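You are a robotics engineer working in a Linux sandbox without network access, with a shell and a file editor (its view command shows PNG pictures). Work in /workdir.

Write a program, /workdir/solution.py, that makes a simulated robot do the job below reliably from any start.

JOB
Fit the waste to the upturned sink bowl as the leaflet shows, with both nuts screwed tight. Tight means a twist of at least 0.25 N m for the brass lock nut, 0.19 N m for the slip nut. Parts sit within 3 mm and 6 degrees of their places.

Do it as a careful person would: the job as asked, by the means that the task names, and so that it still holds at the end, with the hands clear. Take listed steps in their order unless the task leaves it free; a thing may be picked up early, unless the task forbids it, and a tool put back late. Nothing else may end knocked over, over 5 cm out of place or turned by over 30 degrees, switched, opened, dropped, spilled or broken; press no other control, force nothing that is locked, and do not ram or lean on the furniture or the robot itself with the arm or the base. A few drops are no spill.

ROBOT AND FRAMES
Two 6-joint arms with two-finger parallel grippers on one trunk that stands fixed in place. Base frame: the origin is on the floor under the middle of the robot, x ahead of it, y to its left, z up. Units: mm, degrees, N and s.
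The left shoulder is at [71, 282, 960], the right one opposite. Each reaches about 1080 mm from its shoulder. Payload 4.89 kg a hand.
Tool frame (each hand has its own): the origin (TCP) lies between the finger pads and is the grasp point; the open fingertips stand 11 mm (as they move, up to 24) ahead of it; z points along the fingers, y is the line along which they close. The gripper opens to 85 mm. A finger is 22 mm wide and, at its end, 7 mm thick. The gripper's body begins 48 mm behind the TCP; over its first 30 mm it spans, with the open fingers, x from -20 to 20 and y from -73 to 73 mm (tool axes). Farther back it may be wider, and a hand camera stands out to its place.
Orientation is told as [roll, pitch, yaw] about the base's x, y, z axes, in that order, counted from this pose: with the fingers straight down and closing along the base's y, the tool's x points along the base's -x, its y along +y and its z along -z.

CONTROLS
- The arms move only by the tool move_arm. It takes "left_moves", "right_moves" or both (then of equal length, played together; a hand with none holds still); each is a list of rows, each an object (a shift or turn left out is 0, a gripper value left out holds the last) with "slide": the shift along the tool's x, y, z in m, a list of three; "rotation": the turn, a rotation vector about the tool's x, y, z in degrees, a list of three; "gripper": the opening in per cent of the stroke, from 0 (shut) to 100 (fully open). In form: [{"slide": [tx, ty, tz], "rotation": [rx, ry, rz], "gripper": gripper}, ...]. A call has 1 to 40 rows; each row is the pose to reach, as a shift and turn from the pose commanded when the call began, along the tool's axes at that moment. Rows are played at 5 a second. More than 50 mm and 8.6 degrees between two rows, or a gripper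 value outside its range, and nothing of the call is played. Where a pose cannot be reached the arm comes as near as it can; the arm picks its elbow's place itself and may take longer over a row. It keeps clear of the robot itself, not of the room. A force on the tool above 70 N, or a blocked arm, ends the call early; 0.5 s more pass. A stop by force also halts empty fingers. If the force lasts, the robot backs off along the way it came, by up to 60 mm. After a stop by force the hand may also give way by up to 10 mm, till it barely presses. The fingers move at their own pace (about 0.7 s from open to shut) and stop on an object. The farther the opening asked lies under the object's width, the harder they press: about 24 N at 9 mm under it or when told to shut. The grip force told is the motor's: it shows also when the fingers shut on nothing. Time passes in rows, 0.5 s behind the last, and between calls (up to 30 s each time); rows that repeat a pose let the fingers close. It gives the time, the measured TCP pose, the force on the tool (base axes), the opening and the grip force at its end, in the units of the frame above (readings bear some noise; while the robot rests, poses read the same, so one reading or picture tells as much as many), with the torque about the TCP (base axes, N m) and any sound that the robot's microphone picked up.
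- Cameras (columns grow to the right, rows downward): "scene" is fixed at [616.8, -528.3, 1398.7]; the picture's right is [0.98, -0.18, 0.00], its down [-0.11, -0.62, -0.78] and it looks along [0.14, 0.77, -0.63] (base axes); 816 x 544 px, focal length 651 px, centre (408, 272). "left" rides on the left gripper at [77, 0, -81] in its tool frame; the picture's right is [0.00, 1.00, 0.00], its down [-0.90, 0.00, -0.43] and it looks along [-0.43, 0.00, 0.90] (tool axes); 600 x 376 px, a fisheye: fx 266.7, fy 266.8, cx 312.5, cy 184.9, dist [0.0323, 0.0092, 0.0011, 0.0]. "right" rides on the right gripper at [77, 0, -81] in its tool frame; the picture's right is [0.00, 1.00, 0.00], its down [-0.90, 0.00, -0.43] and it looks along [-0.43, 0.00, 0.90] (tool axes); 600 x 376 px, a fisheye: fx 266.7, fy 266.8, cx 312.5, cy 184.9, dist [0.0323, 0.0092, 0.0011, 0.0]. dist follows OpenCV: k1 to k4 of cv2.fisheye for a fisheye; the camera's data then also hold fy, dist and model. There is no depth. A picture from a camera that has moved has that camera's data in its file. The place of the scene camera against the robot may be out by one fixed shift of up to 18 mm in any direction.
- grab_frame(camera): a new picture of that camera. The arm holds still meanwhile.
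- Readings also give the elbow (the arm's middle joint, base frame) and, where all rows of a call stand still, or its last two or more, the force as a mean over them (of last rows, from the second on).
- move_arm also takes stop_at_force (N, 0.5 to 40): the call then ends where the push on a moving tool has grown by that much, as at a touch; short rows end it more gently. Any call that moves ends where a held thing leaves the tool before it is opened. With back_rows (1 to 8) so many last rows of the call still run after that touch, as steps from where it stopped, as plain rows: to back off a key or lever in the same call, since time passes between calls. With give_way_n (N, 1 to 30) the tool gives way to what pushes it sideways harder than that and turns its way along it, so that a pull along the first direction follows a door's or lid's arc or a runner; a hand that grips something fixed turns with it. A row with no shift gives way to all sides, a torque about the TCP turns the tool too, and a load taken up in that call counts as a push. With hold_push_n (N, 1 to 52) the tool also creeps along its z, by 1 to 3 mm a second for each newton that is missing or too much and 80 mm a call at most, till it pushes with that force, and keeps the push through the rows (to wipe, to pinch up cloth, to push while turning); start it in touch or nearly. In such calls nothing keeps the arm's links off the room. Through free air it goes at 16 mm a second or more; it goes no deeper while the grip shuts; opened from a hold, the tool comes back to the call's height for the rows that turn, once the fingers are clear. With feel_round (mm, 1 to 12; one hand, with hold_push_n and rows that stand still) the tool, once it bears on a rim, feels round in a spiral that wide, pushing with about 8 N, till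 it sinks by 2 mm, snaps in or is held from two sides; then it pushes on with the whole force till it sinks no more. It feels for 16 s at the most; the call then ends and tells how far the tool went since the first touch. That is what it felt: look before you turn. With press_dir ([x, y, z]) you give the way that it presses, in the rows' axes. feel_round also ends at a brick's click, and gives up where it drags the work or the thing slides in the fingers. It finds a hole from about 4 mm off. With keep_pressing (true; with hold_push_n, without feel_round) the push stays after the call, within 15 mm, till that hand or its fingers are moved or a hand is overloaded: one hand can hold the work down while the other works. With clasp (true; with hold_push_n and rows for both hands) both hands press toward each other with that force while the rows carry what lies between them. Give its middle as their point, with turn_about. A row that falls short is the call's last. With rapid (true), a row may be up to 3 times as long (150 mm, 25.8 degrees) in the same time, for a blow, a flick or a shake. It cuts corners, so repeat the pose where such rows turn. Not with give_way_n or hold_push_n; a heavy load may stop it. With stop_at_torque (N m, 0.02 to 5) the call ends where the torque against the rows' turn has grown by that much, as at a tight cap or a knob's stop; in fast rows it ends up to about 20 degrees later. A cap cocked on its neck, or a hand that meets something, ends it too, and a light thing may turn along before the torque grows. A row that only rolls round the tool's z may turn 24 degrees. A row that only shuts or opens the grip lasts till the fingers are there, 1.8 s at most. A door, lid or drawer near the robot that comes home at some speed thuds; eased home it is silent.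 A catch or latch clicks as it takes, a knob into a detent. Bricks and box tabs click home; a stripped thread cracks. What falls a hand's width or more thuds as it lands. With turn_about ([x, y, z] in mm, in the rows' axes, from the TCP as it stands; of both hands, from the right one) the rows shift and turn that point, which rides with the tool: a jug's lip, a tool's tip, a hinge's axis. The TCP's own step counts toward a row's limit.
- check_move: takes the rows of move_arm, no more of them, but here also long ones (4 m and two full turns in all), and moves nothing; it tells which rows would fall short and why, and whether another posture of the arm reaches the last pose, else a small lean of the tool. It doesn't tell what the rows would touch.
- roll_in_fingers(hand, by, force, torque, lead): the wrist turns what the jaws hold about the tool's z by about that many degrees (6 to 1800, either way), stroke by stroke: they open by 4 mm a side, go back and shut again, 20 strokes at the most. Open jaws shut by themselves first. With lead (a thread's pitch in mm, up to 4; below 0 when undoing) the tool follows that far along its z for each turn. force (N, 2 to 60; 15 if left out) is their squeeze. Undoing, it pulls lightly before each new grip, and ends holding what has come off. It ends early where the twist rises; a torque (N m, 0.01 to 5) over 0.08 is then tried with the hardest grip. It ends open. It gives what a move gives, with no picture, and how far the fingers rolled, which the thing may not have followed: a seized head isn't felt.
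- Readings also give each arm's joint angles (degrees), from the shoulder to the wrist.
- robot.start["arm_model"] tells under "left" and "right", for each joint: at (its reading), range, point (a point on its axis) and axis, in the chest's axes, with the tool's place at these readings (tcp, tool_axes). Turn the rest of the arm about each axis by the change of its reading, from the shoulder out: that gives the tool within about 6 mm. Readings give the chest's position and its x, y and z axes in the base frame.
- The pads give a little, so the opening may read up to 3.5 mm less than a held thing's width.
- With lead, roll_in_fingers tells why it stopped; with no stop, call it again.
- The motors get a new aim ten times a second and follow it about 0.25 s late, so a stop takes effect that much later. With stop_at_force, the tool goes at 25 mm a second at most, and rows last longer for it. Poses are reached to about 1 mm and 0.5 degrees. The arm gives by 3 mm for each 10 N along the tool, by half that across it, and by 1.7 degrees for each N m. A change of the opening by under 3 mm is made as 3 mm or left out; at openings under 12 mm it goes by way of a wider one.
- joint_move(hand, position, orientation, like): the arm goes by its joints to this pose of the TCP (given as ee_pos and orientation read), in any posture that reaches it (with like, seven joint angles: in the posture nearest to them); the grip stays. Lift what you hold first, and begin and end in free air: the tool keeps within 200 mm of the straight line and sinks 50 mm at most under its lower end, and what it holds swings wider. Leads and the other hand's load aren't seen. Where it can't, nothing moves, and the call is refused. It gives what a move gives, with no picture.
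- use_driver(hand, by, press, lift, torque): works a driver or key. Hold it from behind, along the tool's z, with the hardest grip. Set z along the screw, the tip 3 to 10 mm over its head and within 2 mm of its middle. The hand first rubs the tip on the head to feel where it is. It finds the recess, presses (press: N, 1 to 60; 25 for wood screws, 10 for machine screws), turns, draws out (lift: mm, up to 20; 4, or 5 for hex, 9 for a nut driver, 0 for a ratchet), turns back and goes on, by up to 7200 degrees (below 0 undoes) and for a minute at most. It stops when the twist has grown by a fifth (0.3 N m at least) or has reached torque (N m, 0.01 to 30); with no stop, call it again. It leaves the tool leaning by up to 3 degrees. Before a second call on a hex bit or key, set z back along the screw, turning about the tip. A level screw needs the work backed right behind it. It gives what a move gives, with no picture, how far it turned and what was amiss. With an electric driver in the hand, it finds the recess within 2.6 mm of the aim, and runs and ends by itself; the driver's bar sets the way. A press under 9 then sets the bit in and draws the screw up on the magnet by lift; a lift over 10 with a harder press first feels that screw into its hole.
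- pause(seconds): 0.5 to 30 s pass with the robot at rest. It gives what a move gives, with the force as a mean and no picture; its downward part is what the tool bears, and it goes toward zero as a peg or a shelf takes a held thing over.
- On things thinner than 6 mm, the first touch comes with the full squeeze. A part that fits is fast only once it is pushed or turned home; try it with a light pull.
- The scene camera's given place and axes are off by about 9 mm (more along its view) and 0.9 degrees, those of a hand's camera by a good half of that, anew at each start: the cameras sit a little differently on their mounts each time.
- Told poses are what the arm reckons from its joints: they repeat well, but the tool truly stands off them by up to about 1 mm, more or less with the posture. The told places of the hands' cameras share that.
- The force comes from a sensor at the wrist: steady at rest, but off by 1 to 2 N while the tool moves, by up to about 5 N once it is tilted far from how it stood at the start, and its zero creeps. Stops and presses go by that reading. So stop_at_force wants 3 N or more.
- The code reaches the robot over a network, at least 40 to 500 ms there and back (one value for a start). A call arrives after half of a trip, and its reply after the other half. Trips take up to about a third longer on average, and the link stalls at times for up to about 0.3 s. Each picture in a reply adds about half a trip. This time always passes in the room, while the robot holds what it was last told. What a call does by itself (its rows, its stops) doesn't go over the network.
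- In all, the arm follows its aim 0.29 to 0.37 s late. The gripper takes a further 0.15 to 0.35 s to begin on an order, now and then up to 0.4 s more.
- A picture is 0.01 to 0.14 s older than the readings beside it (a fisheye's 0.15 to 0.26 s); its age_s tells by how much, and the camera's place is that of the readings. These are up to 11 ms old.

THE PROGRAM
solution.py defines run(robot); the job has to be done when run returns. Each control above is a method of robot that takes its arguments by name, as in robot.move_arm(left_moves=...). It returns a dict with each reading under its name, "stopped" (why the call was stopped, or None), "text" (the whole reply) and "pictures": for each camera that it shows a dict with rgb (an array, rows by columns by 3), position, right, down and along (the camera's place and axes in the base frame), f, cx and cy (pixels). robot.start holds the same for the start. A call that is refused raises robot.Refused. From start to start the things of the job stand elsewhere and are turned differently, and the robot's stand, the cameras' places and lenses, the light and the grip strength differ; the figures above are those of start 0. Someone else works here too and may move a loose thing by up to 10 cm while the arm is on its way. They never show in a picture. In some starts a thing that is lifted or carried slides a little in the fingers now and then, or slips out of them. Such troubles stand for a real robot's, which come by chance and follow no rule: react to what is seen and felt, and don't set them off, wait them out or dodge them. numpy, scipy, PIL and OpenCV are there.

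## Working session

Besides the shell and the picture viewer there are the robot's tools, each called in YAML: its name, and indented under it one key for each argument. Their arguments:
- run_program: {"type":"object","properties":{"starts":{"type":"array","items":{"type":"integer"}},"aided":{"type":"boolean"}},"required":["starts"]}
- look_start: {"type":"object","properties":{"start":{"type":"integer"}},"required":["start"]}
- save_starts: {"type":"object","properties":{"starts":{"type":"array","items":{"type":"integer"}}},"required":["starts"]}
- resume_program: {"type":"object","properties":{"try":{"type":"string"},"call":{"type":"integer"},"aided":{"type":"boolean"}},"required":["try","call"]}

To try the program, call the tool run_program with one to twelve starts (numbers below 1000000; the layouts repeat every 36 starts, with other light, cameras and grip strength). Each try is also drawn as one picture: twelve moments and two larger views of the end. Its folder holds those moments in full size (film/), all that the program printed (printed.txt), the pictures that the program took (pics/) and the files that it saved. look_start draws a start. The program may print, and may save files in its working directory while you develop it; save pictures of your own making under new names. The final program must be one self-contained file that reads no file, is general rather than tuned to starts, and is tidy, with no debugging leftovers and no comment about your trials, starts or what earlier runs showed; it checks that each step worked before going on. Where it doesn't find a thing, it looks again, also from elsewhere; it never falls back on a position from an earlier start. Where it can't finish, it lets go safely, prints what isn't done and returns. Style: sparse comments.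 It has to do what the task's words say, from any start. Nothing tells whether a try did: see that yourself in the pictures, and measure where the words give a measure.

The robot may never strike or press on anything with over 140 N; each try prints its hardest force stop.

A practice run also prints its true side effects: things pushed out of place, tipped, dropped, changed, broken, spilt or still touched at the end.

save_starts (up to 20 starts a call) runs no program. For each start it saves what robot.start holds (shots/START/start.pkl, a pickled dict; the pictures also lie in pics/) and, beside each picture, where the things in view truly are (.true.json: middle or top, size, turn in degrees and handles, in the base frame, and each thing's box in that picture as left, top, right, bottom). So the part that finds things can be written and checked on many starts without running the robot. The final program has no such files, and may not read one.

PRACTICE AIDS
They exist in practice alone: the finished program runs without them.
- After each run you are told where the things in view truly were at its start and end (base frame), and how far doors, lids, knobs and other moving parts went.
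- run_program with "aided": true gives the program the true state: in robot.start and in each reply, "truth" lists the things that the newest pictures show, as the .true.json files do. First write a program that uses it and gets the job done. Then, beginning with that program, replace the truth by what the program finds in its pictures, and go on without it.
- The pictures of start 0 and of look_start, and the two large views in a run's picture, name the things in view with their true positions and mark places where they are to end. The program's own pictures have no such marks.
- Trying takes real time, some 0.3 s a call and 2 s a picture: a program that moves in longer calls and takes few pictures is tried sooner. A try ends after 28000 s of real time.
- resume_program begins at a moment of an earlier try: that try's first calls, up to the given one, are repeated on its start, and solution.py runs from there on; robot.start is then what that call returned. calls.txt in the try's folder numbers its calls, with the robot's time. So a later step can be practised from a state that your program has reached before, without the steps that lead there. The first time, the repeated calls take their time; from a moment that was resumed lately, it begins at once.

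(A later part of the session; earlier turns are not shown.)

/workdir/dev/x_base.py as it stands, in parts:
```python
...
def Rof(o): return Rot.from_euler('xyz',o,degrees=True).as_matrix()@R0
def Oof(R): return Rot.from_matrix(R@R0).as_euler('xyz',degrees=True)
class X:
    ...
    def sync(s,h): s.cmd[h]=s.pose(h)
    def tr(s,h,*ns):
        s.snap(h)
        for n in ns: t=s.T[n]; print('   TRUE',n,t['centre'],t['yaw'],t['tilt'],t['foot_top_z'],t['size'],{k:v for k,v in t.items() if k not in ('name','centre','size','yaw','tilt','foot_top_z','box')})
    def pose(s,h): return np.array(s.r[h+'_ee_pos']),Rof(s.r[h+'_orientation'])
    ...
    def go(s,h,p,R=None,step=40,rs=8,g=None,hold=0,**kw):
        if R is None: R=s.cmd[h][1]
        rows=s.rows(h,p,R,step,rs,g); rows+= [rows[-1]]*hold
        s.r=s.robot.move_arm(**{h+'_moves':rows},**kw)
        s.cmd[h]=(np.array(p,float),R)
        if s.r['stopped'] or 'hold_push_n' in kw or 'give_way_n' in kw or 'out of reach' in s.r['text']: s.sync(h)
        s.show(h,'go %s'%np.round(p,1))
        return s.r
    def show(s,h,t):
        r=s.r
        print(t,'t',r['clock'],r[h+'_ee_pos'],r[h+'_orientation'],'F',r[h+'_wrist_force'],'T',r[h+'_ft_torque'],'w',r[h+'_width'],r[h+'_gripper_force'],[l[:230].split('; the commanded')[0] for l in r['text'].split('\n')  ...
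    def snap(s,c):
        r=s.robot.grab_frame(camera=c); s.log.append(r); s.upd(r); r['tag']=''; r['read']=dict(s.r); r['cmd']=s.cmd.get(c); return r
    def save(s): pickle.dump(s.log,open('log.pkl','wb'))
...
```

View /workdir/v/a.jpg

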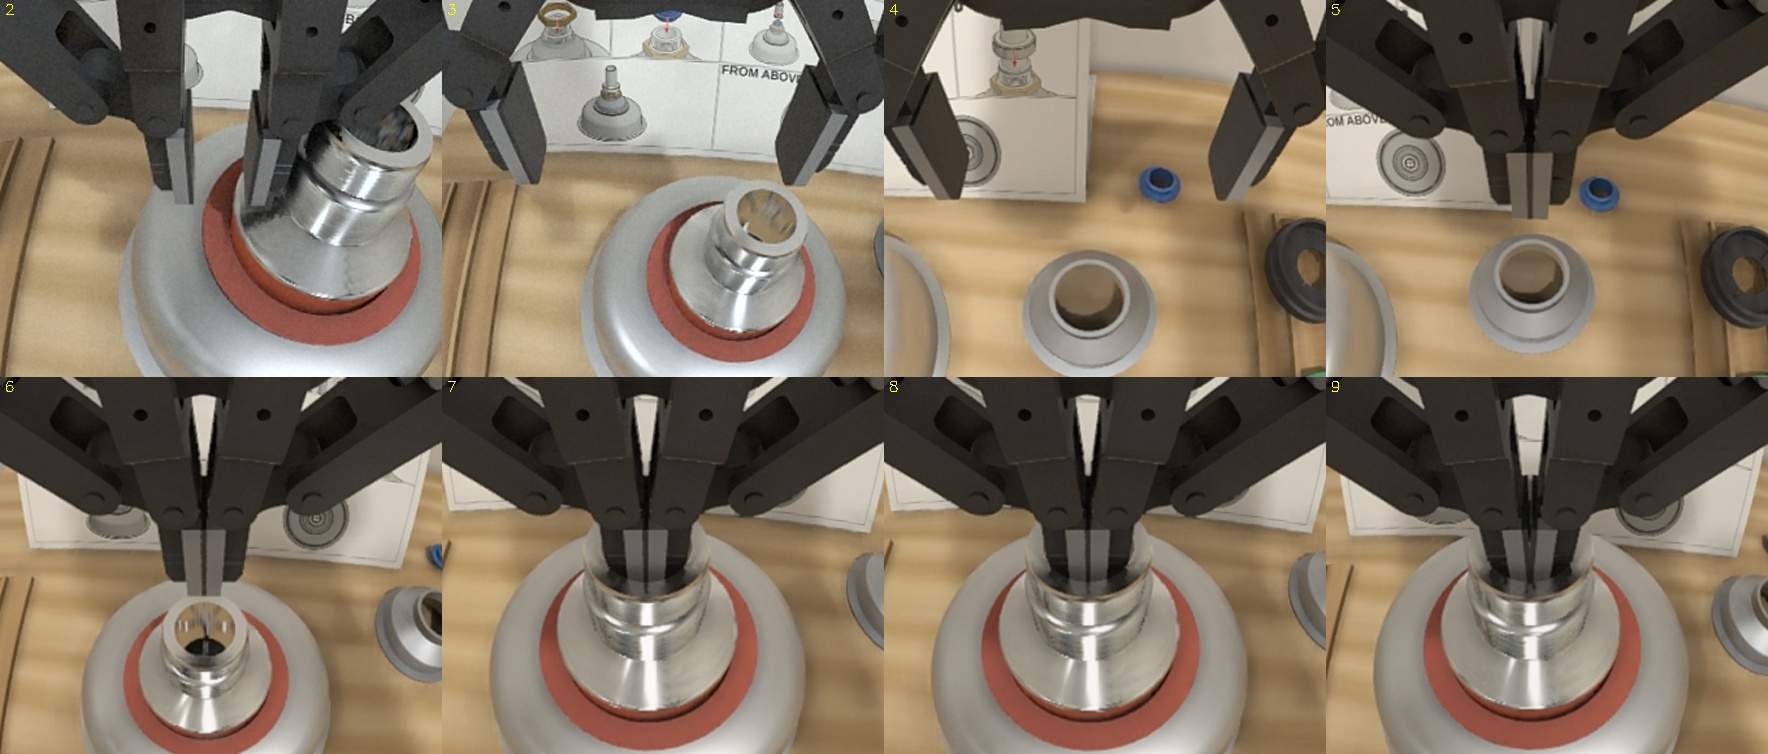

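```bash
cd /workdir
grep -n " 196\.\| 197\." runs/009*/calls.txt; cat dev/x_base.py > solution.py; cat >> solution.py <<'E'
def run(robot):
    x=X(robot); T=x.T
    b=np.array([753,105,741.]); R=Rof([0,0,13])
    h='right'; n='pressure cup'
    def pick(n,dz,R,up):
        for k in range(3):
            x.show=lambda *a:None
            x.tr(h,n); c=np.array(T[n]['centre']); c[2]=741
            x.go(h,c+[0,0,190],R,g=100,hold=2); x.tr(h,n); c=np.array(T[n]['centre']); c[2]=741
            if 'brass' in n: R=Rof([0,0,(T[n]['yaw']+30+30)%60-30])
            x.go(h,c+[0,0,90],R); x.go(h,c+[0,0,dz],R,stop_at_force=5); del x.show; x.go(h,c+[0,0,dz],g=0,hold=3)
            x.go(h,c+[0,0,dz+up],step=20); x.tr(h,n)
            if x.r[h+'_width']<5: continue
            x.go(h,b+[0,0,dz+up],step=20); x.tr(h,n)
            if x.r[h+'_width']>5: return
        raise Exception
    dz=34.5+20; pick(n,dz,R,152)
    x.go(h,b+[0,0,dz+66],stop_at_force=8,hold=2); x.tr(h,n)
    x.go(h,x.cmd[h][0],hold=8,hold_push_n=15); x.tr(h,n,'fibre ring','rubber seal')
    x.go(h,x.cmd[h][0],g=100,hold=3)
    x.go(h,b+[0,0,200]); x.tr(h,n)
    n='brass lock nut'; dz=1.5+20; pick(n,dz,R,152)
    x.go(h,b+[0,0,dz+110],stop_at_force=5,hold=2); x.tr(h,n)
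    x.go(h,x.cmd[h][0],hold=8,hold_push_n=5); x.tr(h,n)
    for k in range(3):
        x.r=robot.roll_in_fingers(hand=h,by=(360,1800,1800)[k],lead=2.3,torque=0.4); x.show(h,'roll'); x.sync(h); x.tr(h,n,'upturned sink bowl')
    x.save()
E
```

```text
157:157 196.9 s move_arm
158:158 197.0 s grab_frame
```

resume_program:
  try: "009_start11"
  call: 157
  aided: true

```text
start 11: the program ran to its end; ended at 295 s after 37 calls; force stops 0; side effects: ws fibre on the floor; picture: runs/010_start11/film.png
truly, at the start (base frame, mm): rubber seal middle [621.0, 314.0, 759.0], turned -77.0 degrees; fibre ring middle [762.0, 347.0, 758.0], turned -77.0 degrees; pressure cup middle [840.0, -105.0, 762.0], turned -82.0 degrees; flanged washer middle [971.0, -142.0, 750.0], turned -86.0 degrees; tail pipe middle [593.0, 37.0, 773.0], turned -21.0 degrees; brass lock nut middle [687.0, -96.0, 746.0], turned 60.0 degrees; slip nut middle [742.0, -197.0, 749.0], turned -48.0 degrees; chamber gasket middle [756.0, -315.0, 759.0], turned -81.0 degrees; ring board middle [692.0, 330.0, 749.0], turned -77.0 degrees; upturned sink bowl middle [753.0, 105.0, 812.0], turned -81.0 degrees; gasket board middle [830.0, -303.0, 749.0], turned -81.0 degrees
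truly, at the end (base frame, mm): rubber seal middle [741.0, 81.0, 807.0], turned -81.0 degrees; fibre ring middle [733.0, 540.0, 2.0], turned 95.0 degrees; pressure cup middle [741.0, 82.0, 830.0], turned -69.0 degrees; flanged washer middle [971.0, -142.0, 750.0], turned -86.0 degrees; tail pipe middle [593.0, 37.0, 773.0], turned -21.0 degrees; brass lock nut middle [740.0, 91.0, 874.0], turned -16.0 degrees; slip nut middle [742.0, -197.0, 749.0], turned -48.0 degrees; upturned sink bowl middle [740.0, 82.0, 812.0], turned -83.0 degrees; sink waste leaflet middle [998.0, 145.0, 873.0], turned -81.0 degrees; ring board middle [692.0, 330.0, 749.0], turned -77.0 degrees; gasket board middle [830.0, -303.0, 749.0], turned -81.0 degrees; chamber gasket middle [756.0, -315.0, 759.0], turned -81.0 degrees; splash guard middle [909.0, -290.0, 768.0], turned -81.0 degrees
 219.1 [752.9, 105.2, 931.8] [0.1, -0.2, 12.9] F [0.5, 0.5, -0.5] T [-0.08, 0.07, -0.01] w 85.0 0.1 
   TRUE pressure cup [755.0, 97.0, 830.0] -66.0 0 [809.0, 852.0] [106.0, 106.0, 43.0] {}
   TRUE brass lock nut [687.0, -96.0, 746.0] 60.0 0 [741.0, 751.0] [56.0, 65.0, 10.0] {}
   TRUE brass lock nut [687.0, -96.0, 746.0] 60.0 0 [741.0, 751.0] [56.0, 65.0, 10.0] {}
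go [687.  -96.  762.5] t 230.5 [686.3, -93.7, 760.3] [0.0, 0.4, -29.9] F [-0.7, -2.5, 17.3] T [-0.37, 0.05, -0.02] w 56.2 22.6 
go [687.  -96.  914.5] t 232.9 [686.9, -95.5, 903.7] [0.3, 0.9, -29.9] F [0.4, -0.1, -0.6] T [0.02, 0.04, -0.01] w 56.2 23.0 
   TRUE brass lock nut [688.0, -96.0, 890.0] 60.0 1 [884.0, 895.0] [56.0, 65.0, 10.0] {}
go [753.  105.  914.5] t 236.1 [752.5, 105.5, 905.5] [0.2, 0.9, -29.9] F [0.3, 0.1, -0.7] T [-0.01, 0.01, 0.01] w 56.2 22.4 
   TRUE brass lock nut [754.0, 105.0, 891.0] 60.0 1 [885.0, 897.0] [56.0, 65.0, 10.0] {}
go [753.  105.  872.5] t 237.5 [752.3, 105.4, 902.2] [0.3, 0.9, -29.9] F [0.3, 0.1, 1.4] T [0.01, 0.01, 0.01] w 56.2 22.4 ['stopped in row 1 (right hand): the force on the tool changed by as much as was asked']
   TRUE brass lock nut [754.0, 105.0, 888.0] 60.0 1 [883.0, 893.0] [56.0, 65.0, 10.0] {}
go [752.3 105.4 902.2] t 240.2 [753.3, 105.6, 902.4] [0.1, 0.8, -29.9] F [-0.8, -0.5, 4.0] T [-0.15, 0.04, -0.02] w 56.2 22.7 
   TRUE brass lock nut [754.0, 105.0, 888.0] 60.0 0 [883.0, 893.0] [56.0, 65.0, 10.0] {}
roll t 271.2 [752.8, 101.4, 902.6] [0.6, 0.8, -29.6] F [0.3, -0.1, -0.1] T [0.02, 0.03, 0.0] w 69.5 0.2 ['fingers rolled: 360.0', 'strokes: 4']
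   TRUE brass lock nut [748.0, 106.0, 875.0] 61.0 38 [847.0, 902.0] [56.0, 65.0, 10.0] {}
   TRUE upturned sink bowl [755.0, 106.0, 812.0] -83.0 0 [741.0, 883.0] [220.0, 220.0, 142.0] {}
roll t 273.1 [753.6, 102.1, 906.6] [0.7, 0.7, -29.4] F [-0.5, 0.3, 1.6] T [0.01, -0.1, 0.0] w 3.6 19.4 ['fingers rolled: 0.0', 'strokes: 0', 'stopped: the grip shut on nothing']
   TRUE brass lock nut [739.0, 81.0, 885.0] 60.0 4 [878.0, 893.0] [56.0, 65.0, 10.0] {}
   TRUE upturned sink bowl [743.0, 82.0, 812.0] -83.0 0 [741.0, 883.0] [220.0, 220.0, 142.0] {}
roll t 294.6 [754.6, 100.1, 906.7] [0.9, -0.4, 60.3] F [-0.6, 0.3, 0.4] T [-0.03, -0.1, 0.0] w 0.0 18.4 ['fingers rolled: 90.0', 'strokes: 2', 'stopped: the grip shut on nothing']
   TRUE brass lock nut [740.0, 91.0, 874.0] -16.0 42 [847.0, 902.0] [56.0, 65.0, 10.0] {}
   TRUE upturned sink bowl [740.0, 82.0, 812.0] -83.0 0 [741.0, 883.0] [220.0, 220.0, 142.0] {}
```

```bash
cd /workdir; head -22 runs/010*/printed.txt | cut -c1-250
```

```text
   TRUE pressure cup [840.0, -105.0, 918.0] -82.0 0 [896.0, 939.0] [106.0, 106.0, 43.0] {}
   TRUE pressure cup [839.0, -105.0, 762.0] -78.0 0 [741.0, 784.0] [106.0, 106.0, 43.0] {}
go [ 839.  -105.   795.5] t 203.1 [839.2, -105.4, 795.4] [0.1, -0.1, 13.0] F [-0.4, 0.2, 0.9] T [-0.09, 0.02, 0.0] w 54.0 22.3 
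go [ 839.  -105.   947.5] t 205.5 [838.7, -105.5, 947.7] [0.1, -0.1, 13.0] F [0.0, 0.8, -1.0] T [-0.12, 0.0, -0.01] w 54.0 23.0 
   TRUE pressure cup [839.0, -105.0, 914.0] -78.0 0 [893.0, 936.0] [106.0, 106.0, 43.0] {}
go [753.  105.  947.5] t 208.9 [752.8, 104.7, 947.1] [0.1, 0.0, 13.0] F [0.7, -0.3, -0.2] T [0.05, 0.1, 0.0] w 54.0 22.7 
   TRUE pressure cup [753.0, 105.0, 914.0] -78.0 0 [892.0, 935.0] [106.0, 106.0, 43.0] {}
go [753.  105.  861.5] t 211.9 [753.4, 103.8, 906.5] [0.1, -0.1, 12.9] F [0.0, 0.0, -1.0] T [-0.03, -0.02, 0.01] w 54.4 22.6 ['stopped in row 2 (right hand): the force on the tool changed by as much as was asked']
   TRUE pressure cup [754.0, 103.0, 875.0] -77.0 3 [850.0, 899.0] [106.0, 106.0, 43.0] {}
go [753.4 103.8 906.5] t 214.7 [753.2, 103.8, 904.5] [-0.9, -0.4, 12.9] F [-1.0, -3.0, 13.8] T [-0.43, -0.04, -0.02] w 54.4 22.4 
   TRUE pressure cup [754.0, 103.0, 873.0] -77.0 4 [847.0, 898.0] [106.0, 106.0, 43.0] {}
   TRUE fibre ring [733.0, 540.0, 2.0] 95.0 180 [1.0, 3.0] [110.0, 110.0, 2.0] {}
   TRUE rubber seal [755.0, 96.0, 807.0] -78.0 1 [805.0, 810.0] [110.0, 110.0, 4.0] {}
go [753.2 103.8 904.5] t 218.1 [753.2, 103.7, 904.5] [-0.9, -0.4, 12.9] F [0.1, 0.0, 0.2] T [0.0, 0.0, 0.0] w 85.0 0.1 
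go [753. 105. 941.] t 219.1 [752.9, 105.2, 931.8] [0.1, -0.2, 12.9] F [0.5, 0.5, -0.5] T [-0.08, 0.07, -0.01] w 85.0 0.1 
   TRUE pressure cup [755.0, 97.0, 830.0] -66.0 0 [809.0, 852.0] [106.0, 106.0, 43.0] {}
   TRUE brass lock nut [687.0, -96.0, 746.0] 60.0 0 [741.0, 751.0] [56.0, 65.0, 10.0] {}
   TRUE brass lock nut [687.0, -96.0, 746.0] 60.0 0 [741.0, 751.0] [56.0, 65.0, 10.0] {}
go [687.  -96.  762.5] t 230.5 [686.3, -93.7, 760.3] [0.0, 0.4, -29.9] F [-0.7, -2.5, 17.3] T [-0.37, 0.05, -0.02] w 56.2 22.6 
go [687.  -96.  914.5] t 232.9 [686.9, -95.5, 903.7] [0.3, 0.9, -29.9] F [0.4, -0.1, -0.6] T [0.02, 0.04, -0.01] w 56.2 23.0 
   TRUE brass lock nut [688.0, -96.0, 890.0] 60.0 1 [884.0, 895.0] [56.0, 65.0, 10.0] {}
go [753.  105.  914.5] t 236.1 [752.5, 105.5, 905.5] [0.2, 0.9, -29.9] F [0.3, 0.1, -0.7] T [-0.01, 0.01, 0.01] w 56.2 22.4 
```

```bash
cd /workdir
cat >> dev/x_base.py <<'E'
class Y(X):
    def free(s,h,p,R=None,**kw):
        sh=s.show; s.show=lambda *a:None
        for k in range(2):
            r=s.go(h,p,R,**kw); e=s.pose(h)[0]-np.array(p)
            R=s.cmd[h][1] if R is None else R
            if np.abs(e).max()<1.2 or r['stopped']: break
            print('   resync',e.round(1)); s.sync(h)
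        s.show=sh
        if r['stopped']: s.show(h,'free')
        return r
    def pick(s,h,n,b,dz,R,up,g=100,off=np.zeros(3)):
        T=s.T
        for k in range(3):
            s.snap(h); c=np.array(T[n]['centre']); c[2]=b[2]
            s.free(h,np.r_[c[:2],max(s.cmd[h][0][2],c[2]+150)],R,g=g); s.snap(h); c=np.array(T[n]['centre']); c[2]=b[2]
            if 'brass' in n: R=Rof([0,0,(T[n]['yaw']+30+30)%60-30])
            c=c+off
            s.free(h,c+[0,0,dz+40],R); s.go(h,c+[0,0,dz],R,stop_at_force=5); s.go(h,c+[0,0,dz],g=0,hold=3)
            s.free(h,c+[0,0,dz+up],step=20)
            if s.r[h+'_width']<5: continue
            s.free(h,b+off+[0,0,dz+up],step=20); s.tr(h,n)
            if s.r[h+'_width']>5: return
        raise Exception
E
cat dev/x_base.py > solution.py; cat >> solution.py <<'E'
def run(robot):
    x=Y(robot); T=x.T; h='left'
    B='upturned sink bowl'
    def bowl(): x.snap(h); return np.r_[T[B]['centre'][:2],T[B]['foot_top_z'][0]]
    b=bowl(); a=T['ring board']['yaw']+90; R=Rof([0,0,a]); e=R[:,1]*49.3
    for n in ('rubber seal','fibre ring'):
        x.pick(h,n,b,37,R,140,40,e)
        x.go(h,b+e+[0,0,127],R,stop_at_force=4); x.go(h,x.cmd[h][0],R,g=22,hold=3); x.free(h,b+e+[0,0,180]); x.tr(h,n)
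        if n=='rubber seal':
            x.free(h,b+[-56,0,180],g=0)
            for z,yaws in ((80,(0,110,-110)),(72,(-110,0,110)),(65,(110,0,-110))):
                for y in yaws:
                    y0=Oof(x.cmd[h][1])[2]
                    for yy in np.linspace(y0,y,2+int(abs(y-y0)/40))[1:]:
                        Q=Rof([0,0,yy]); x.free(h,b+Q[:,0]*56+[0,0,125],Q)
                    x.go(h,b+Q[:,0]*56+[0,0,z+24-3],Q,stop_at_force=25,hold=3)
                    x.free(h,b+Q[:,0]*56+[0,0,125],Q)
                x.tr(h,n)
            x.free(h,b+Q[:,0]*56+[0,0,185],Q)
        b=bowl()
    x.free(h,[500,400,1050],R)
    h='right'; n='pressure cup'
    dz=34.5+20; x.pick(h,n,b,dz,R,152)
    x.go(h,b+[0,0,dz+66],stop_at_force=5,hold=2); x.tr(h,n)
    x.go(h,x.cmd[h][0],hold=8,hold_push_n=10,feel_round=3); x.tr(h,n,B)
    x.go(h,x.cmd[h][0],g=100,hold=3)
    x.free(h,b+[0,0,200],R); x.tr(h,n); b=bowl()
    n='brass lock nut'; dz=1.5+20; x.pick(h,n,b,dz,R,152,85)
    x.go(h,b+[0,0,dz+110],stop_at_force=4,hold=2); x.tr(h,n)
    x.go(h,x.cmd[h][0],hold=8,hold_push_n=5); x.tr(h,n)
    for k in range(3):
        x.r=robot.roll_in_fingers(hand=h,by=(90,360,1800)[k],lead=2.3,torque=0.4); x.show(h,'roll'); x.sync(h); x.tr(h,n,B)
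    x.save()
E
```

```text
(no output)
```

run_program:
  starts: [24]
  aided: true

```text
start 24: the program ran to its end; ended at 320 s after 115 calls; force stops 0; side effects: none; picture: runs/011_start24/film.png
truly, at the start (base frame, mm): rubber seal middle [720.0, 196.0, 748.0], turned -97.0 degrees; fibre ring middle [863.0, 180.0, 747.0], turned -97.0 degrees; pressure cup middle [919.0, -329.0, 752.0], turned -97.0 degrees; flanged washer middle [634.0, -20.0, 740.0], turned 70.0 degrees; tail pipe middle [716.0, -289.0, 763.0], turned -143.0 degrees; brass lock nut middle [680.0, -189.0, 735.0], turned -89.0 degrees; slip nut middle [636.0, -268.0, 739.0], turned -129.0 degrees; chamber gasket middle [680.0, -431.0, 748.0], turned -96.0 degrees; ring board middle [791.0, 188.0, 738.0], turned -97.0 degrees; gasket board middle [755.0, -439.0, 738.0], turned -96.0 degrees; knurled hub nut middle [596.0, -658.0, 741.0], turned -96.0 degrees; upturned sink bowl middle [788.0, -25.0, 801.0], turned -96.0 degrees; splash guard middle [834.0, -447.0, 757.0], turned -96.0 degrees; steel turntable middle [693.0, -668.0, 740.0], turned -96.0 degrees
truly, at the end (base frame, mm): rubber seal middle [785.0, -27.0, 796.0], turned -107.0 degrees; fibre ring middle [785.0, -27.0, 799.0], turned -107.0 degrees; pressure cup middle [785.0, -27.0, 822.0], turned -107.0 degrees; flanged washer middle [634.0, -20.0, 740.0], turned 70.0 degrees; tail pipe middle [716.0, -289.0, 763.0], turned -143.0 degrees; brass lock nut middle [786.0, -26.0, 848.0], turned -140.0 degrees; slip nut middle [636.0, -268.0, 739.0], turned -129.0 degrees; upturned sink bowl middle [786.0, -26.0, 801.0], turned -106.0 degrees; sink waste leaflet middle [1035.0, -51.0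, 863.0], turned -96.0 degrees; ring board middle [791.0, 188.0, 738.0], turned -97.0 degrees; gasket board middle [755.0, -439.0, 738.0], turned -96.0 degrees; chamber gasket middle [680.0, -431.0, 748.0], turned -96.0 degrees; splash guard middle [834.0, -447.0, 757.0], turned -96.0 degrees
52.4] [0.0, -0.3, -7.5] F [5.2, -3.3, 7.3] T [-0.16, -0.01, 0.24] w 53.9 26.8 ['the right tool went since the first touch: [-2.2, -2.5, -1.4]']
   TRUE pressure cup [786.0, -27.0, 822.0] -98.0 0 [800.0, 843.0] [106.0, 106.0, 43.0] {}
   TRUE upturned sink bowl [787.0, -27.0, 801.0] -97.0 0 [730.0, 872.0] [220.0, 220.0, 142.0] {}
go [786.8 -26.7 852.4] t 191.7 [786.7, -26.7, 852.4] [0.0, -0.3, -7.6] F [0.4, 0.2, 0.2] T [-0.03, 0.06, -0.01] w 85.1 0.1 
   resync [-2.1  1.1 -5. ]
   TRUE pressure cup [786.0, -27.0, 822.0] -98.0 0 [800.0, 843.0] [106.0, 106.0, 43.0] {}
go [ 680.  -189.   751.5] t 203.3 [681.0, -189.7, 752.0] [-0.1, 0.3, 1.3] F [0.1, 0.2, -0.4] T [-0.04, 0.02, -0.02] w 72.4 0.1 
go [ 680.  -189.   751.5] t 205.6 [681.0, -189.7, 751.9] [-0.1, 0.3, 1.3] F [-0.2, 0.5, -0.2] T [-0.06, -0.02, -0.01] w 56.1 27.1 
   TRUE brass lock nut [786.0, -27.0, 886.0] -89.0 0 [881.0, 891.0] [56.0, 65.0, 10.0] {}
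go [787.  -27.  861.5] t 214.5 [787.4, -26.8, 871.4] [-0.2, 0.3, 1.3] F [-0.1, 0.2, 0.8] T [-0.01, 0.01, 0.0] w 56.1 26.4 ['stopped in row 2 (right hand): the force on the tool changed by as much as was asked']
   TRUE brass lock nut [786.0, -27.0, 855.0] -89.0 0 [850.0, 860.0] [56.0, 65.0, 10.0] {}
go [787.4 -26.8 871.4] t 218.0 [787.4, -26.8, 871.4] [-0.2, 0.3, 1.3] F [-1.0, -0.6, 5.7] T [0.01, 0.08, 0.0] w 56.1 26.4 
   TRUE brass lock nut [786.0, -27.0, 855.0] -89.0 0 [850.0, 860.0] [56.0, 65.0, 10.0] {}
roll t 226.7 [786.0, -28.0, 868.2] [-0.2, 0.1, -88.8] F [-0.5, 0.0, -0.3] T [0.0, -0.06, 0.0] w 70.4 0.0 ['fingers rolled: 90.0', 'strokes: 2']
   TRUE brass lock nut [787.0, -27.0, 854.0] -179.0 0 [849.0, 859.0] [56.0, 65.0, 10.0] {}
   TRUE upturned sink bowl [787.0, -27.0, 801.0] -97.0 0 [730.0, 872.0] [220.0, 220.0, 142.0] {}
roll t 256.6 [786.2, -26.3, 866.7] [-0.4, 0.5, -89.0] F [0.0, -0.1, 0.6] T [0.02, 0.0, -0.01] w 70.0 0.0 ['fingers rolled: 360.0', 'strokes: 3']
   TRUE brass lock nut [786.0, -27.0, 852.0] -179.0 0 [847.0, 857.0] [56.0, 65.0, 10.0] {}
   TRUE upturned sink bowl [786.0, -27.0, 801.0] -97.0 0 [730.0, 872.0] [220.0, 220.0, 142.0] {}
roll t 318.9 [785.9, -26.2, 863.4] [0.7, 0.6, 10.5] F [-0.1, -0.3, -0.3] T [0.04, -0.01, -0.01] w 70.4 0.1 ['fingers rolled: 652.0', 'strokes: 6', 'stopped: the twist at the wrist rose to the torque asked for']
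   TRUE brass lock nut [786.0, -26.0, 848.0] -140.0 0 [843.0, 853.0] [56.0, 65.0, 10.0] {}
   TRUE upturned sink bowl [786.0, -26.0, 801.0] -106.0 0 [730.0, 872.0] [220.0, 220.0, 142.0] {}
```

```bash
cd /workdir; head -n -14 runs/011*/printed.txt | cut -c1-250 | grep -v "w 0.0"
```

```text
go [726.  244.9 767. ] t 8.4 [726.3, 245.1, 767.4] [0.0, -0.1, -7.1] F [0.4, -0.3, 0.1] T [0.04, 0.05, 0.0] w 34.3 0.1 
go [726.  244.9 767. ] t 10.8 [726.2, 245.2, 767.3] [0.0, -0.1, -7.1] F [0.6, 0.0, 0.1] T [0.0, 0.08, 0.01] w 13.2 26.6 
   TRUE rubber seal [787.0, -24.0, 888.0] -97.0 0 [886.0, 891.0] [110.0, 110.0, 4.0] {}
go [794.   23.9 857. ] t 20.4 [794.2, 24.0, 857.1] [0.0, -0.1, -7.1] F [0.3, 0.3, -0.5] T [-0.03, 0.04, 0.01] w 13.2 26.6 
go [794.   23.9 857. ] t 22.6 [794.3, 24.0, 857.1] [0.0, -0.1, -7.1] F [0.4, 0.2, -0.2] T [-0.03, 0.05, 0.01] w 19.1 0.0 
   TRUE rubber seal [788.0, -24.0, 818.0] -97.0 1 [815.0, 822.0] [110.0, 110.0, 4.0] {}
   TRUE rubber seal [788.0, -25.0, 806.0] -97.0 1 [803.0, 810.0] [110.0, 110.0, 4.0] {}
   TRUE rubber seal [788.0, -25.0, 798.0] -97.0 1 [795.0, 802.0] [110.0, 110.0, 4.0] {}
   TRUE rubber seal [788.0, -25.0, 797.0] -97.0 0 [794.0, 799.0] [110.0, 110.0, 4.0] {}
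go [869.  228.9 767. ] t 123.9 [869.3, 229.2, 767.2] [-0.2, 0.1, -7.0] F [0.2, -0.2, 0.3] T [0.02, 0.01, 0.01] w 34.1 0.1 
go [869.  228.9 767. ] t 126.2 [869.3, 229.1, 767.4] [-0.2, 0.1, -7.0] F [-0.1, 0.1, 0.2] T [-0.01, -0.03, 0.0] w 13.2 26.6 
   TRUE fibre ring [788.0, -24.0, 887.0] -97.0 0 [886.0, 888.0] [110.0, 110.0, 2.0] {}
go [794.   23.9 857. ] t 135.6 [794.4, 24.3, 857.6] [-0.2, 0.1, -7.0] F [0.2, 0.0, -0.6] T [0.0, 0.02, -0.01] w 13.2 26.6 
go [794.   23.9 857. ] t 137.9 [794.4, 24.3, 857.6] [-0.2, 0.1, -7.0] F [0.1, 0.2, -0.2] T [-0.04, 0.01, 0.0] w 19.1 0.1 
   TRUE fibre ring [788.0, -26.0, 800.0] -97.0 0 [798.0, 801.0] [110.0, 110.0, 2.0] {}
   resync [-7.2 -1.2 -0.8]
   resync [-7.3 -1.3 -0.5]
go [ 919.  -329.   784.5] t 155.1 [919.9, -328.3, 784.1] [0.0, 0.0, -6.9] F [-0.6, 0.3, 0.1] T [-0.04, -0.07, 0.0] w 85.1 0.0 
go [ 919.  -329.   784.5] t 157.6 [919.9, -328.2, 784.2] [0.0, 0.0, -6.9] F [-0.3, 0.2, 0.1] T [0.0, -0.05, 0.01] w 53.9 26.8 
   TRUE pressure cup [788.0, -25.0, 904.0] -97.0 0 [882.0, 925.0] [106.0, 106.0, 43.0] {}
go [788.  -25.  850.5] t 169.9 [788.8, -24.3, 853.8] [0.0, 0.0, -6.9] F [0.0, 0.7, 1.0] T [-0.09, 0.06, -0.04] w 53.9 26.7 ['stopped in row 5 (right hand): the force on the tool changed by as much as was asked']
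   TRUE pressure cup [789.0, -25.0, 822.0] -97.0 0 [800.0, 843.0] [106.0, 106.0, 43.0] {}
go [788.8 -24.3 853.8] t 188.1 [786.8, -26.7, 852.4] [0.0, -0.3, -7.5] F [5.2, -3.3, 7.3] T [-0.16, -0.01, 0.24] w 53.9 26.8 ['the right tool went since the first touch: [-2.2, -2.5, -1.4]']
   TRUE pressure cup [786.0, -27.0, 822.0] -98.0 0 [800.0, 843.0] [106.0, 106.0, 43.0] {}
   TRUE upturned sink bowl [787.0, -27.0, 801.0] -97.0 0 [730.0, 872.0] [220.0, 220.0, 142.0] {}
go [786.8 -26.7 852.4] t 191.7 [786.7, -26.7, 852.4] [0.0, -0.3, -7.6] F [0.4, 0.2, 0.2] T [-0.03, 0.06, -0.01] w 85.1 0.1 
   resync [-2.1  1.1 -5. ]
   TRUE pressure cup [786.0, -27.0, 822.0] -98.0 0 [800.0, 843.0] [106.0, 106.0, 43.0] {}
go [ 680.  -189.   751.5] t 203.3 [681.0, -189.7, 752.0] [-0.1, 0.3, 1.3] F [0.1, 0.2, -0.4] T [-0.04, 0.02, -0.02] w 72.4 0.1 
go [ 680.  -189.   751.5] t 205.6 [681.0, -189.7, 751.9] [-0.1, 0.3, 1.3] F [-0.2, 0.5, -0.2] T [-0.06, -0.02, -0.01] w 56.1 27.1 
```

```bash
cd /workdir
cat dev/x_base.py > solution.py; cat >> solution.py <<'E'
def run(robot):
    x=Y(robot); T=x.T; h='right'
    B='upturned sink bowl'
    def bowl(): x.snap(h); return np.r_[T[B]['centre'][:2],T[B]['foot_top_z'][0]]
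    x.snap('scene'); b=bowl(); n='brass lock nut'; x.tr(h,n,B)
    y=(T[n]['yaw']+30+30)%60-30; R=Rof([0,0,y])
    x.free(h,b+[0,0,150],R,g=90)
    x.free(h,b+[0,0,134.5],R); x.go(h,b+[0,0,134.5],R,g=0,hold=3)
    x.go(h,b+[0,0,134.5],Rof([0,0,y+40]),rs=4,hold=2); x.tr(h,n,B)
    for d in (20,10,5,0,-3,-6,-9,-12,-15):
        x.go(h,b+[0,0,134.5],Rof([0,0,y+d]),rs=2,hold=2); x.snap(h); print(T[n]['yaw'],T[B]['yaw'])
    x.go(h,x.cmd[h][0],g=100,hold=3)
    R=Rof([0,0,0]); x.free(h,b+[0,0,200],R); b=bowl()
    n='flanged washer'; dz=12+24; x.pick(h,n,b,dz,R,152,60)
    x.go(h,b+[0,0,dz+130],stop_at_force=4,hold=2,step=2); x.tr(h,n)
    x.go(h,x.cmd[h][0],hold=8,hold_push_n=10); x.tr(h,n,B)
    x.go(h,x.cmd[h][0],g=60,hold=3)
    x.free(h,b+[0,0,220],R); x.tr(h,n); b=bowl()
    n='tail pipe'; dz=45+24; x.pick(h,n,b,dz,R,162,60)
    x.go(h,b+[0,0,dz+140],stop_at_force=4,hold=2,step=2); x.tr(h,n)
    x.go(h,x.cmd[h][0],hold=8,hold_push_n=10); x.tr(h,n,B)
    x.go(h,x.cmd[h][0],g=60,hold=3)
    x.free(h,b+[0,0,255],R); x.tr(h,n); b=bowl()
    n='slip nut'; dz=10+21; x.pick(h,n,b,dz,R,220,80)
    x.go(h,b+[0,0,dz+190],stop_at_force=4,hold=2,step=2); x.tr(h,n,'tail pipe')
    x.go(h,b+[0,0,dz+130],stop_at_force=4,hold=2,step=3); x.tr(h,n,'tail pipe')
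    x.go(h,x.cmd[h][0],hold=8,hold_push_n=5); x.tr(h,n)
    for k in range(2):
        x.r=robot.roll_in_fingers(hand=h,by=(360,1800)[k],lead=2.3,torque=0.3); x.show(h,'roll'); x.sync(h); x.tr(h,n,B)
    x.tr(h,'tail pipe','flanged washer')
    x.save()
E
```

```text
(no output)
```

resume_program:
  try: "011_start24"
  call: 114
  aided: true

```text
start 24: the program ran to its end; ended at 501 s after 94 calls; force stops 0; side effects: ws slip on the floor; picture: runs/012_start24/film.png
truly, at the start (base frame, mm): rubber seal middle [720.0, 196.0, 748.0], turned -97.0 degrees; fibre ring middle [863.0, 180.0, 747.0], turned -97.0 degrees; pressure cup middle [919.0, -329.0, 752.0], turned -97.0 degrees; flanged washer middle [634.0, -20.0, 740.0], turned 70.0 degrees; tail pipe middle [716.0, -289.0, 763.0], turned -143.0 degrees; brass lock nut middle [680.0, -189.0, 735.0], turned -89.0 degrees; slip nut middle [636.0, -268.0, 739.0], turned -129.0 degrees; chamber gasket middle [680.0, -431.0, 748.0], turned -96.0 degrees; ring board middle [791.0, 188.0, 738.0], turned -97.0 degrees; gasket board middle [755.0, -439.0, 738.0], turned -96.0 degrees; knurled hub nut middle [596.0, -658.0, 741.0], turned -96.0 degrees; upturned sink bowl middle [788.0, -25.0, 801.0], turned -96.0 degrees; splash guard middle [834.0, -447.0, 757.0], turned -96.0 degrees; steel turntable middle [693.0, -668.0, 740.0], turned -96.0 degrees
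truly, at the end (base frame, mm): rubber seal middle [784.0, -26.0, 796.0], turned -124.0 degrees; fibre ring middle [784.0, -26.0, 799.0], turned -125.0 degrees; pressure cup middle [784.0, -26.0, 822.0], turned -126.0 degrees; flanged washer middle [785.0, -27.0, 874.0], turned 46.0 degrees; tail pipe middle [223.0, 20.0, 63.0], turned -55.0 degrees; brass lock nut middle [785.0, -26.0, 848.0], turned -154.0 degrees; slip nut middle [45.0, -262.0, -1.0], turned -153.0 degrees; upturned sink bowl middle [785.0, -26.0, 801.0], turned -123.0 degrees; sink waste leaflet middle [1035.0, -51.0, 863.0], turned -96.0 degrees; ring board middle [791.0, 188.0, 738.0], turned -97.0 degrees
9.4 [635.3, -267.0, 760.7] [0.1, 0.4, 0.0] F [-0.3, 0.0, 1.0] T [0.0, -0.03, 0.01] w 68.4 0.0 
go [ 636. -268.  761.] t 432.2 [635.3, -267.0, 760.7] [0.1, 0.4, 0.0] F [-0.5, -0.3, 0.9] T [0.04, -0.06, 0.01] w 0.0 20.6 
   resync [ 0.2 -0.2 -1.2]
go [ 728. -291.  761.] t 444.2 [729.3, -290.7, 761.7] [-0.1, -0.4, 0.0] F [-0.2, 0.2, 0.9] T [-0.03, -0.02, 0.0] w 68.4 0.0 
go [ 728. -291.  761.] t 446.6 [729.3, -290.7, 761.8] [-0.1, -0.4, 0.0] F [-0.6, 0.1, 0.8] T [-0.02, -0.08, 0.01] w 53.7 27.3 
   resync [-0.2 -0.1  1.5]
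   TRUE slip nut [783.0, -26.0, 958.0] -129.0 1 [949.0, 966.0] [52.0, 52.0, 17.0] {}
go [785. -26. 951.] t 459.4 [785.4, -25.9, 956.2] [0.2, 0.0, 0.0] F [-0.5, -0.2, 0.2] T [0.03, -0.05, 0.01] w 53.7 27.0 ['stopped in row 15 (right hand): the force on the tool changed by as much as was asked']
   TRUE slip nut [784.0, -26.0, 934.0] -128.0 8 [920.0, 947.0] [52.0, 52.0, 17.0] {}
   TRUE tail pipe [785.0, -26.0, 907.0] -144.0 0 [875.0, 940.0] [39.0, 39.0, 65.0] {}
go [785. -26. 891.] t 461.5 [785.7, -25.9, 954.0] [0.2, 0.0, 0.0] F [-0.3, 0.1, 0.3] T [-0.02, -0.04, 0.0] w 53.7 27.2 ['stopped in row 4 (right hand): the force on the tool changed by as much as was asked']
   TRUE slip nut [786.0, -26.0, 931.0] -127.0 17 [912.0, 950.0] [52.0, 52.0, 17.0] {}
   TRUE tail pipe [785.0, -26.0, 907.0] -144.0 0 [875.0, 940.0] [39.0, 39.0, 65.0] {}
go [785.7 -25.9 954. ] t 464.8 [785.7, -25.9, 953.0] [0.2, -0.2, 0.0] F [-0.2, 0.1, 5.4] T [-0.08, -0.04, -0.02] w 53.7 27.0 
   TRUE slip nut [786.0, -26.0, 930.0] -126.0 20 [910.0, 951.0] [52.0, 52.0, 17.0] {}
roll t 495.8 [784.8, -24.3, 952.4] [0.0, -0.1, 0.1] F [-0.5, 0.0, 0.4] T [0.01, -0.06, 0.0] w 67.1 0.0 ['heard: thud, thud, thud', 'fingers rolled: 360.0', 'strokes: 4']
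   TRUE slip nut [524.0, -49.0, 534.0] 141.0 57 [506.0, 562.0] [52.0, 52.0, 17.0] {}
   TRUE upturned sink bowl [785.0, -26.0, 801.0] -123.0 0 [730.0, 872.0] [220.0, 220.0, 142.0] {}
roll t 499.8 [784.8, -24.3, 952.4] [0.0, -0.1, 0.1] F [-0.3, 0.0, 0.1] T [-0.01, -0.04, 0.0] w 0.0 22.0 ['heard: thud, thud', 'fingers rolled: 0.0', 'strokes: 0', 'stopped: the jaws are shut, and hold nothing']
   TRUE slip nut [45.0, -262.0, -1.0] -153.0 180 [-10.0, 7.0] [52.0, 52.0, 17.0] {}
   TRUE upturned sink bowl [785.0, -26.0, 801.0] -123.0 0 [730.0, 872.0] [220.0, 220.0, 142.0] {}
   TRUE tail pipe [223.0, 20.0, 63.0] -55.0 94 [35.0, 92.0] [39.0, 39.0, 65.0] {}
   TRUE flanged washer [785.0, -27.0, 874.0] 46.0 0 [864.0, 883.0] [39.0, 39.0, 18.0] {}
```

```bash
cd /workdir; head -n -16 runs/012*/printed.txt | cut -c1-200 | sed 's/\[[0-9., ]*\] {}//'
```

```text
   TRUE brass lock nut [786.0, -26.0, 848.0] -140.0 0 [843.0, 853.0] 
   TRUE upturned sink bowl [786.0, -26.0, 801.0] -106.0 0 [730.0, 872.0] 
go [786.  -26.  864.5] t 326.3 [786.0, -26.0, 864.9] [0.0, -0.2, 9.9] F [-0.8, -0.3, 0.4] T [0.11, -0.3, -0.01] w 56.1 26.8 
go [786.  -26.  864.5] t 329.9 [785.7, -26.1, 864.7] [0.2, 0.1, 49.2] F [-0.1, 0.4, -0.4] T [-0.01, -0.09, -0.33] w 56.3 27.2 
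   TRUE brass lock nut [785.0, -27.0, 848.0] -102.0 0 [843.0, 853.0] 
   TRUE upturned sink bowl [785.0, -27.0, 801.0] -89.0 0 [730.0, 872.0] 
go [786.  -26.  864.5] t 334.2 [785.5, -26.2, 864.6] [0.0, 0.2, 30.6] F [-0.2, 0.2, 0.1] T [0.06, -0.14, 0.36] w 56.1 26.2 
-119.0 -97.0
go [786.  -26.  864.5] t 337.2 [785.6, -25.9, 864.6] [0.0, 0.1, 20.4] F [-0.1, -0.1, 0.7] T [-0.01, 0.14, 0.34] w 56.3 26.7 
-129.0 -102.0
go [786.  -26.  864.5] t 339.9 [785.5, -26.0, 864.6] [0.0, 0.2, 15.7] F [-0.3, 0.4, 0.4] T [0.02, -0.14, 0.38] w 56.3 26.7 
-134.0 -106.0
go [786.  -26.  864.5] t 342.6 [785.5, -26.1, 864.6] [0.0, 0.1, 10.6] F [-0.2, -0.1, 0.1] T [-0.01, -0.15, 0.39] w 56.3 27.2 
-139.0 -110.0
go [786.  -26.  864.5] t 345.0 [785.5, -26.1, 864.6] [0.0, 0.2, 7.5] F [0.0, -0.3, -0.1] T [0.01, -0.11, 0.36] w 56.3 26.5 
-142.0 -113.0
go [786.  -26.  864.5] t 347.4 [785.4, -26.1, 864.6] [-0.1, 0.2, 4.6] F [0.1, 0.1, 0.0] T [0.03, -0.04, 0.36] w 56.3 26.8 
-145.0 -115.0
go [786.  -26.  864.5] t 349.9 [785.9, -26.4, 864.6] [-0.1, 0.2, 1.7] F [0.6, -1.1, 0.8] T [-0.04, 0.05, 0.33] w 56.3 27.0 
-148.0 -118.0
go [786.  -26.  864.5] t 352.2 [785.6, -26.1, 864.6] [-0.1, 0.2, -1.5] F [0.1, 0.0, -0.4] T [-0.04, 0.06, 0.39] w 56.3 26.9 
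-151.0 -121.0
go [786.  -26.  864.5] t 354.8 [785.6, -26.1, 864.6] [-0.1, 0.2, -4.3] F [-0.1, 0.0, 0.6] T [0.0, -0.07, 0.36] w 56.3 27.6 
-153.0 -123.0
go [786.  -26.  864.5] t 357.8 [785.5, -26.2, 864.6] [-0.1, 0.2, -4.9] F [-0.3, -0.2, 0.3] T [0.03, -0.04, 0.0] w 85.1 0.1 
go [634. -20. 766.] t 367.4 [633.5, -19.5, 766.1] [0.0, 0.1, -0.1] F [-0.3, 0.0, 0.4] T [0.01, -0.03, 0.01] w 51.3 0.1 
go [634. -20. 766.] t 369.8 [633.5, -19.5, 766.1] [0.0, 0.1, -0.1] F [-0.5, 0.0, 0.7] T [0.0, -0.05, 0.0] w 27.5 27.0 
   TRUE flanged washer [786.0, -26.0, 892.0] 69.0 0 [883.0, 901.0] 
go [785. -26. 896.] t 378.4 [784.8, -26.1, 905.7] [0.0, 0.1, -0.1] F [-1.3, -0.2, 0.7] T [0.0, -0.04, 0.0] w 27.5 26.8 ['stopped in row 9 (right hand): the force on the tool changed by as much as was 
   TRUE flanged washer [786.0, -26.0, 880.0] 69.0 1 [870.0, 889.0] 
go [784.8 -26.1 905.7] t 381.8 [785.0, -25.8, 899.7] [0.0, 0.1, 0.0] F [-0.7, 0.1, 6.3] T [-0.1, -0.01, 0.01] w 27.5 26.6 
   TRUE flanged washer [785.0, -26.0, 874.0] 68.0 0 [864.0, 883.0] 
   TRUE upturned sink bowl [785.0, -26.0, 801.0] -123.0 0 [730.0, 872.0] 
go [785.  -25.8 899.7] t 385.3 [785.1, -25.8, 899.7] [0.0, 0.1, 0.0] F [-0.2, -0.1, 0.4] T [0.0, -0.02, 0.0] w 51.7 0.0 
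   resync [-0.2  0.1 -3.2]
   TRUE flanged washer [785.0, -26.0, 874.0] 68.0 0 [864.0, 883.0] 
go [ 716. -289.  799.] t 397.0 [715.9, -289.2, 798.2] [0.0, 0.1, 0.0] F [-0.6, -0.1, 0.5] T [0.02, -0.05, -0.01] w 51.7 0.1 
go [ 716. -289.  799.] t 399.4 [715.9, -289.2, 798.3] [0.0, 0.1, 0.0] F [-0.6, -0.3, 0.8] T [0.01, -0.07, 0.0] w 32.3 26.7 
   TRUE tail pipe [785.0, -27.0, 925.0] -143.0 0 [893.0, 958.0] 
go [785. -26. 939.] t 410.2 [785.0, -26.5, 942.6] [0.3, -0.1, 0.0] F [-0.2, 0.1, 0.5] T [-0.03, -0.03, 0.0] w 31.9 27.3 ['stopped in row 12 (right hand): the force on the tool changed by as much as wa
   TRUE tail pipe [785.0, -27.0, 907.0] -143.0 0 [875.0, 940.0] 
go [785.  -26.5 942.6] t 413.6 [785.0, -26.2, 942.3] [0.3, -0.3, 0.0] F [-2.5, -1.0, 10.8] T [-0.04, 0.0, 0.06] w 31.9 26.3 
   TRUE tail pipe [785.0, -27.0, 907.0] -144.0 0 [875.0, 940.0] 
   TRUE upturned sink bowl [785.0, -26.0, 801.0] -123.0 0 [730.0, 872.0] 
go [785.  -26.2 942.3] t 416.9 [785.0, -26.1, 942.3] [0.3, -0.3, 0.0] F [-0.4, -0.1, 0.5] T [0.02, -0.05, 0.0] w 51.3 0.1 
   resync [ 0.  -0.3 -5.6]
   TRUE tail pipe [785.0, -27.0, 907.0] -144.0 0 [875.0, 940.0] 
go [ 636. -268.  761.] t 429.4 [635.3, -267.0, 760.7] [0.1, 0.4, 0.0] F [-0.3, 0.0, 1.0] T [0.0, -0.03, 0.01] w 68.4 0.0 
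go [ 636. -268.  761.] t 432.2 [635.3, -267.0, 760.7] [0.1, 0.4, 0.0] F [-0.5, -0.3, 0.9] T [0.04, -0.06, 0.01] w 0.0 20.6 
   resync [ 0.2 -0.2 -1.2]
go [ 728. -291.  761.] t 444.2 [729.3, -290.7, 761.7] [-0.1, -0.4, 0.0] F [-0.2, 0.2, 0.9] T [-0.03, -0.02, 0.0] w 68.4 0.0 
go [ 728. -291.  761.] t 446.6 [729.3, -290.7, 761.8] [-0.1, -0.4, 0.0] F [-0.6, 0.1, 0.8] T [-0.02, -0.08, 0.01] w 53.7 27.3 
   resync [-0.2 -0.1  1.5]
   TRUE slip nut [783.0, -26.0, 958.0] -129.0 1 [949.0, 966.0] 
```

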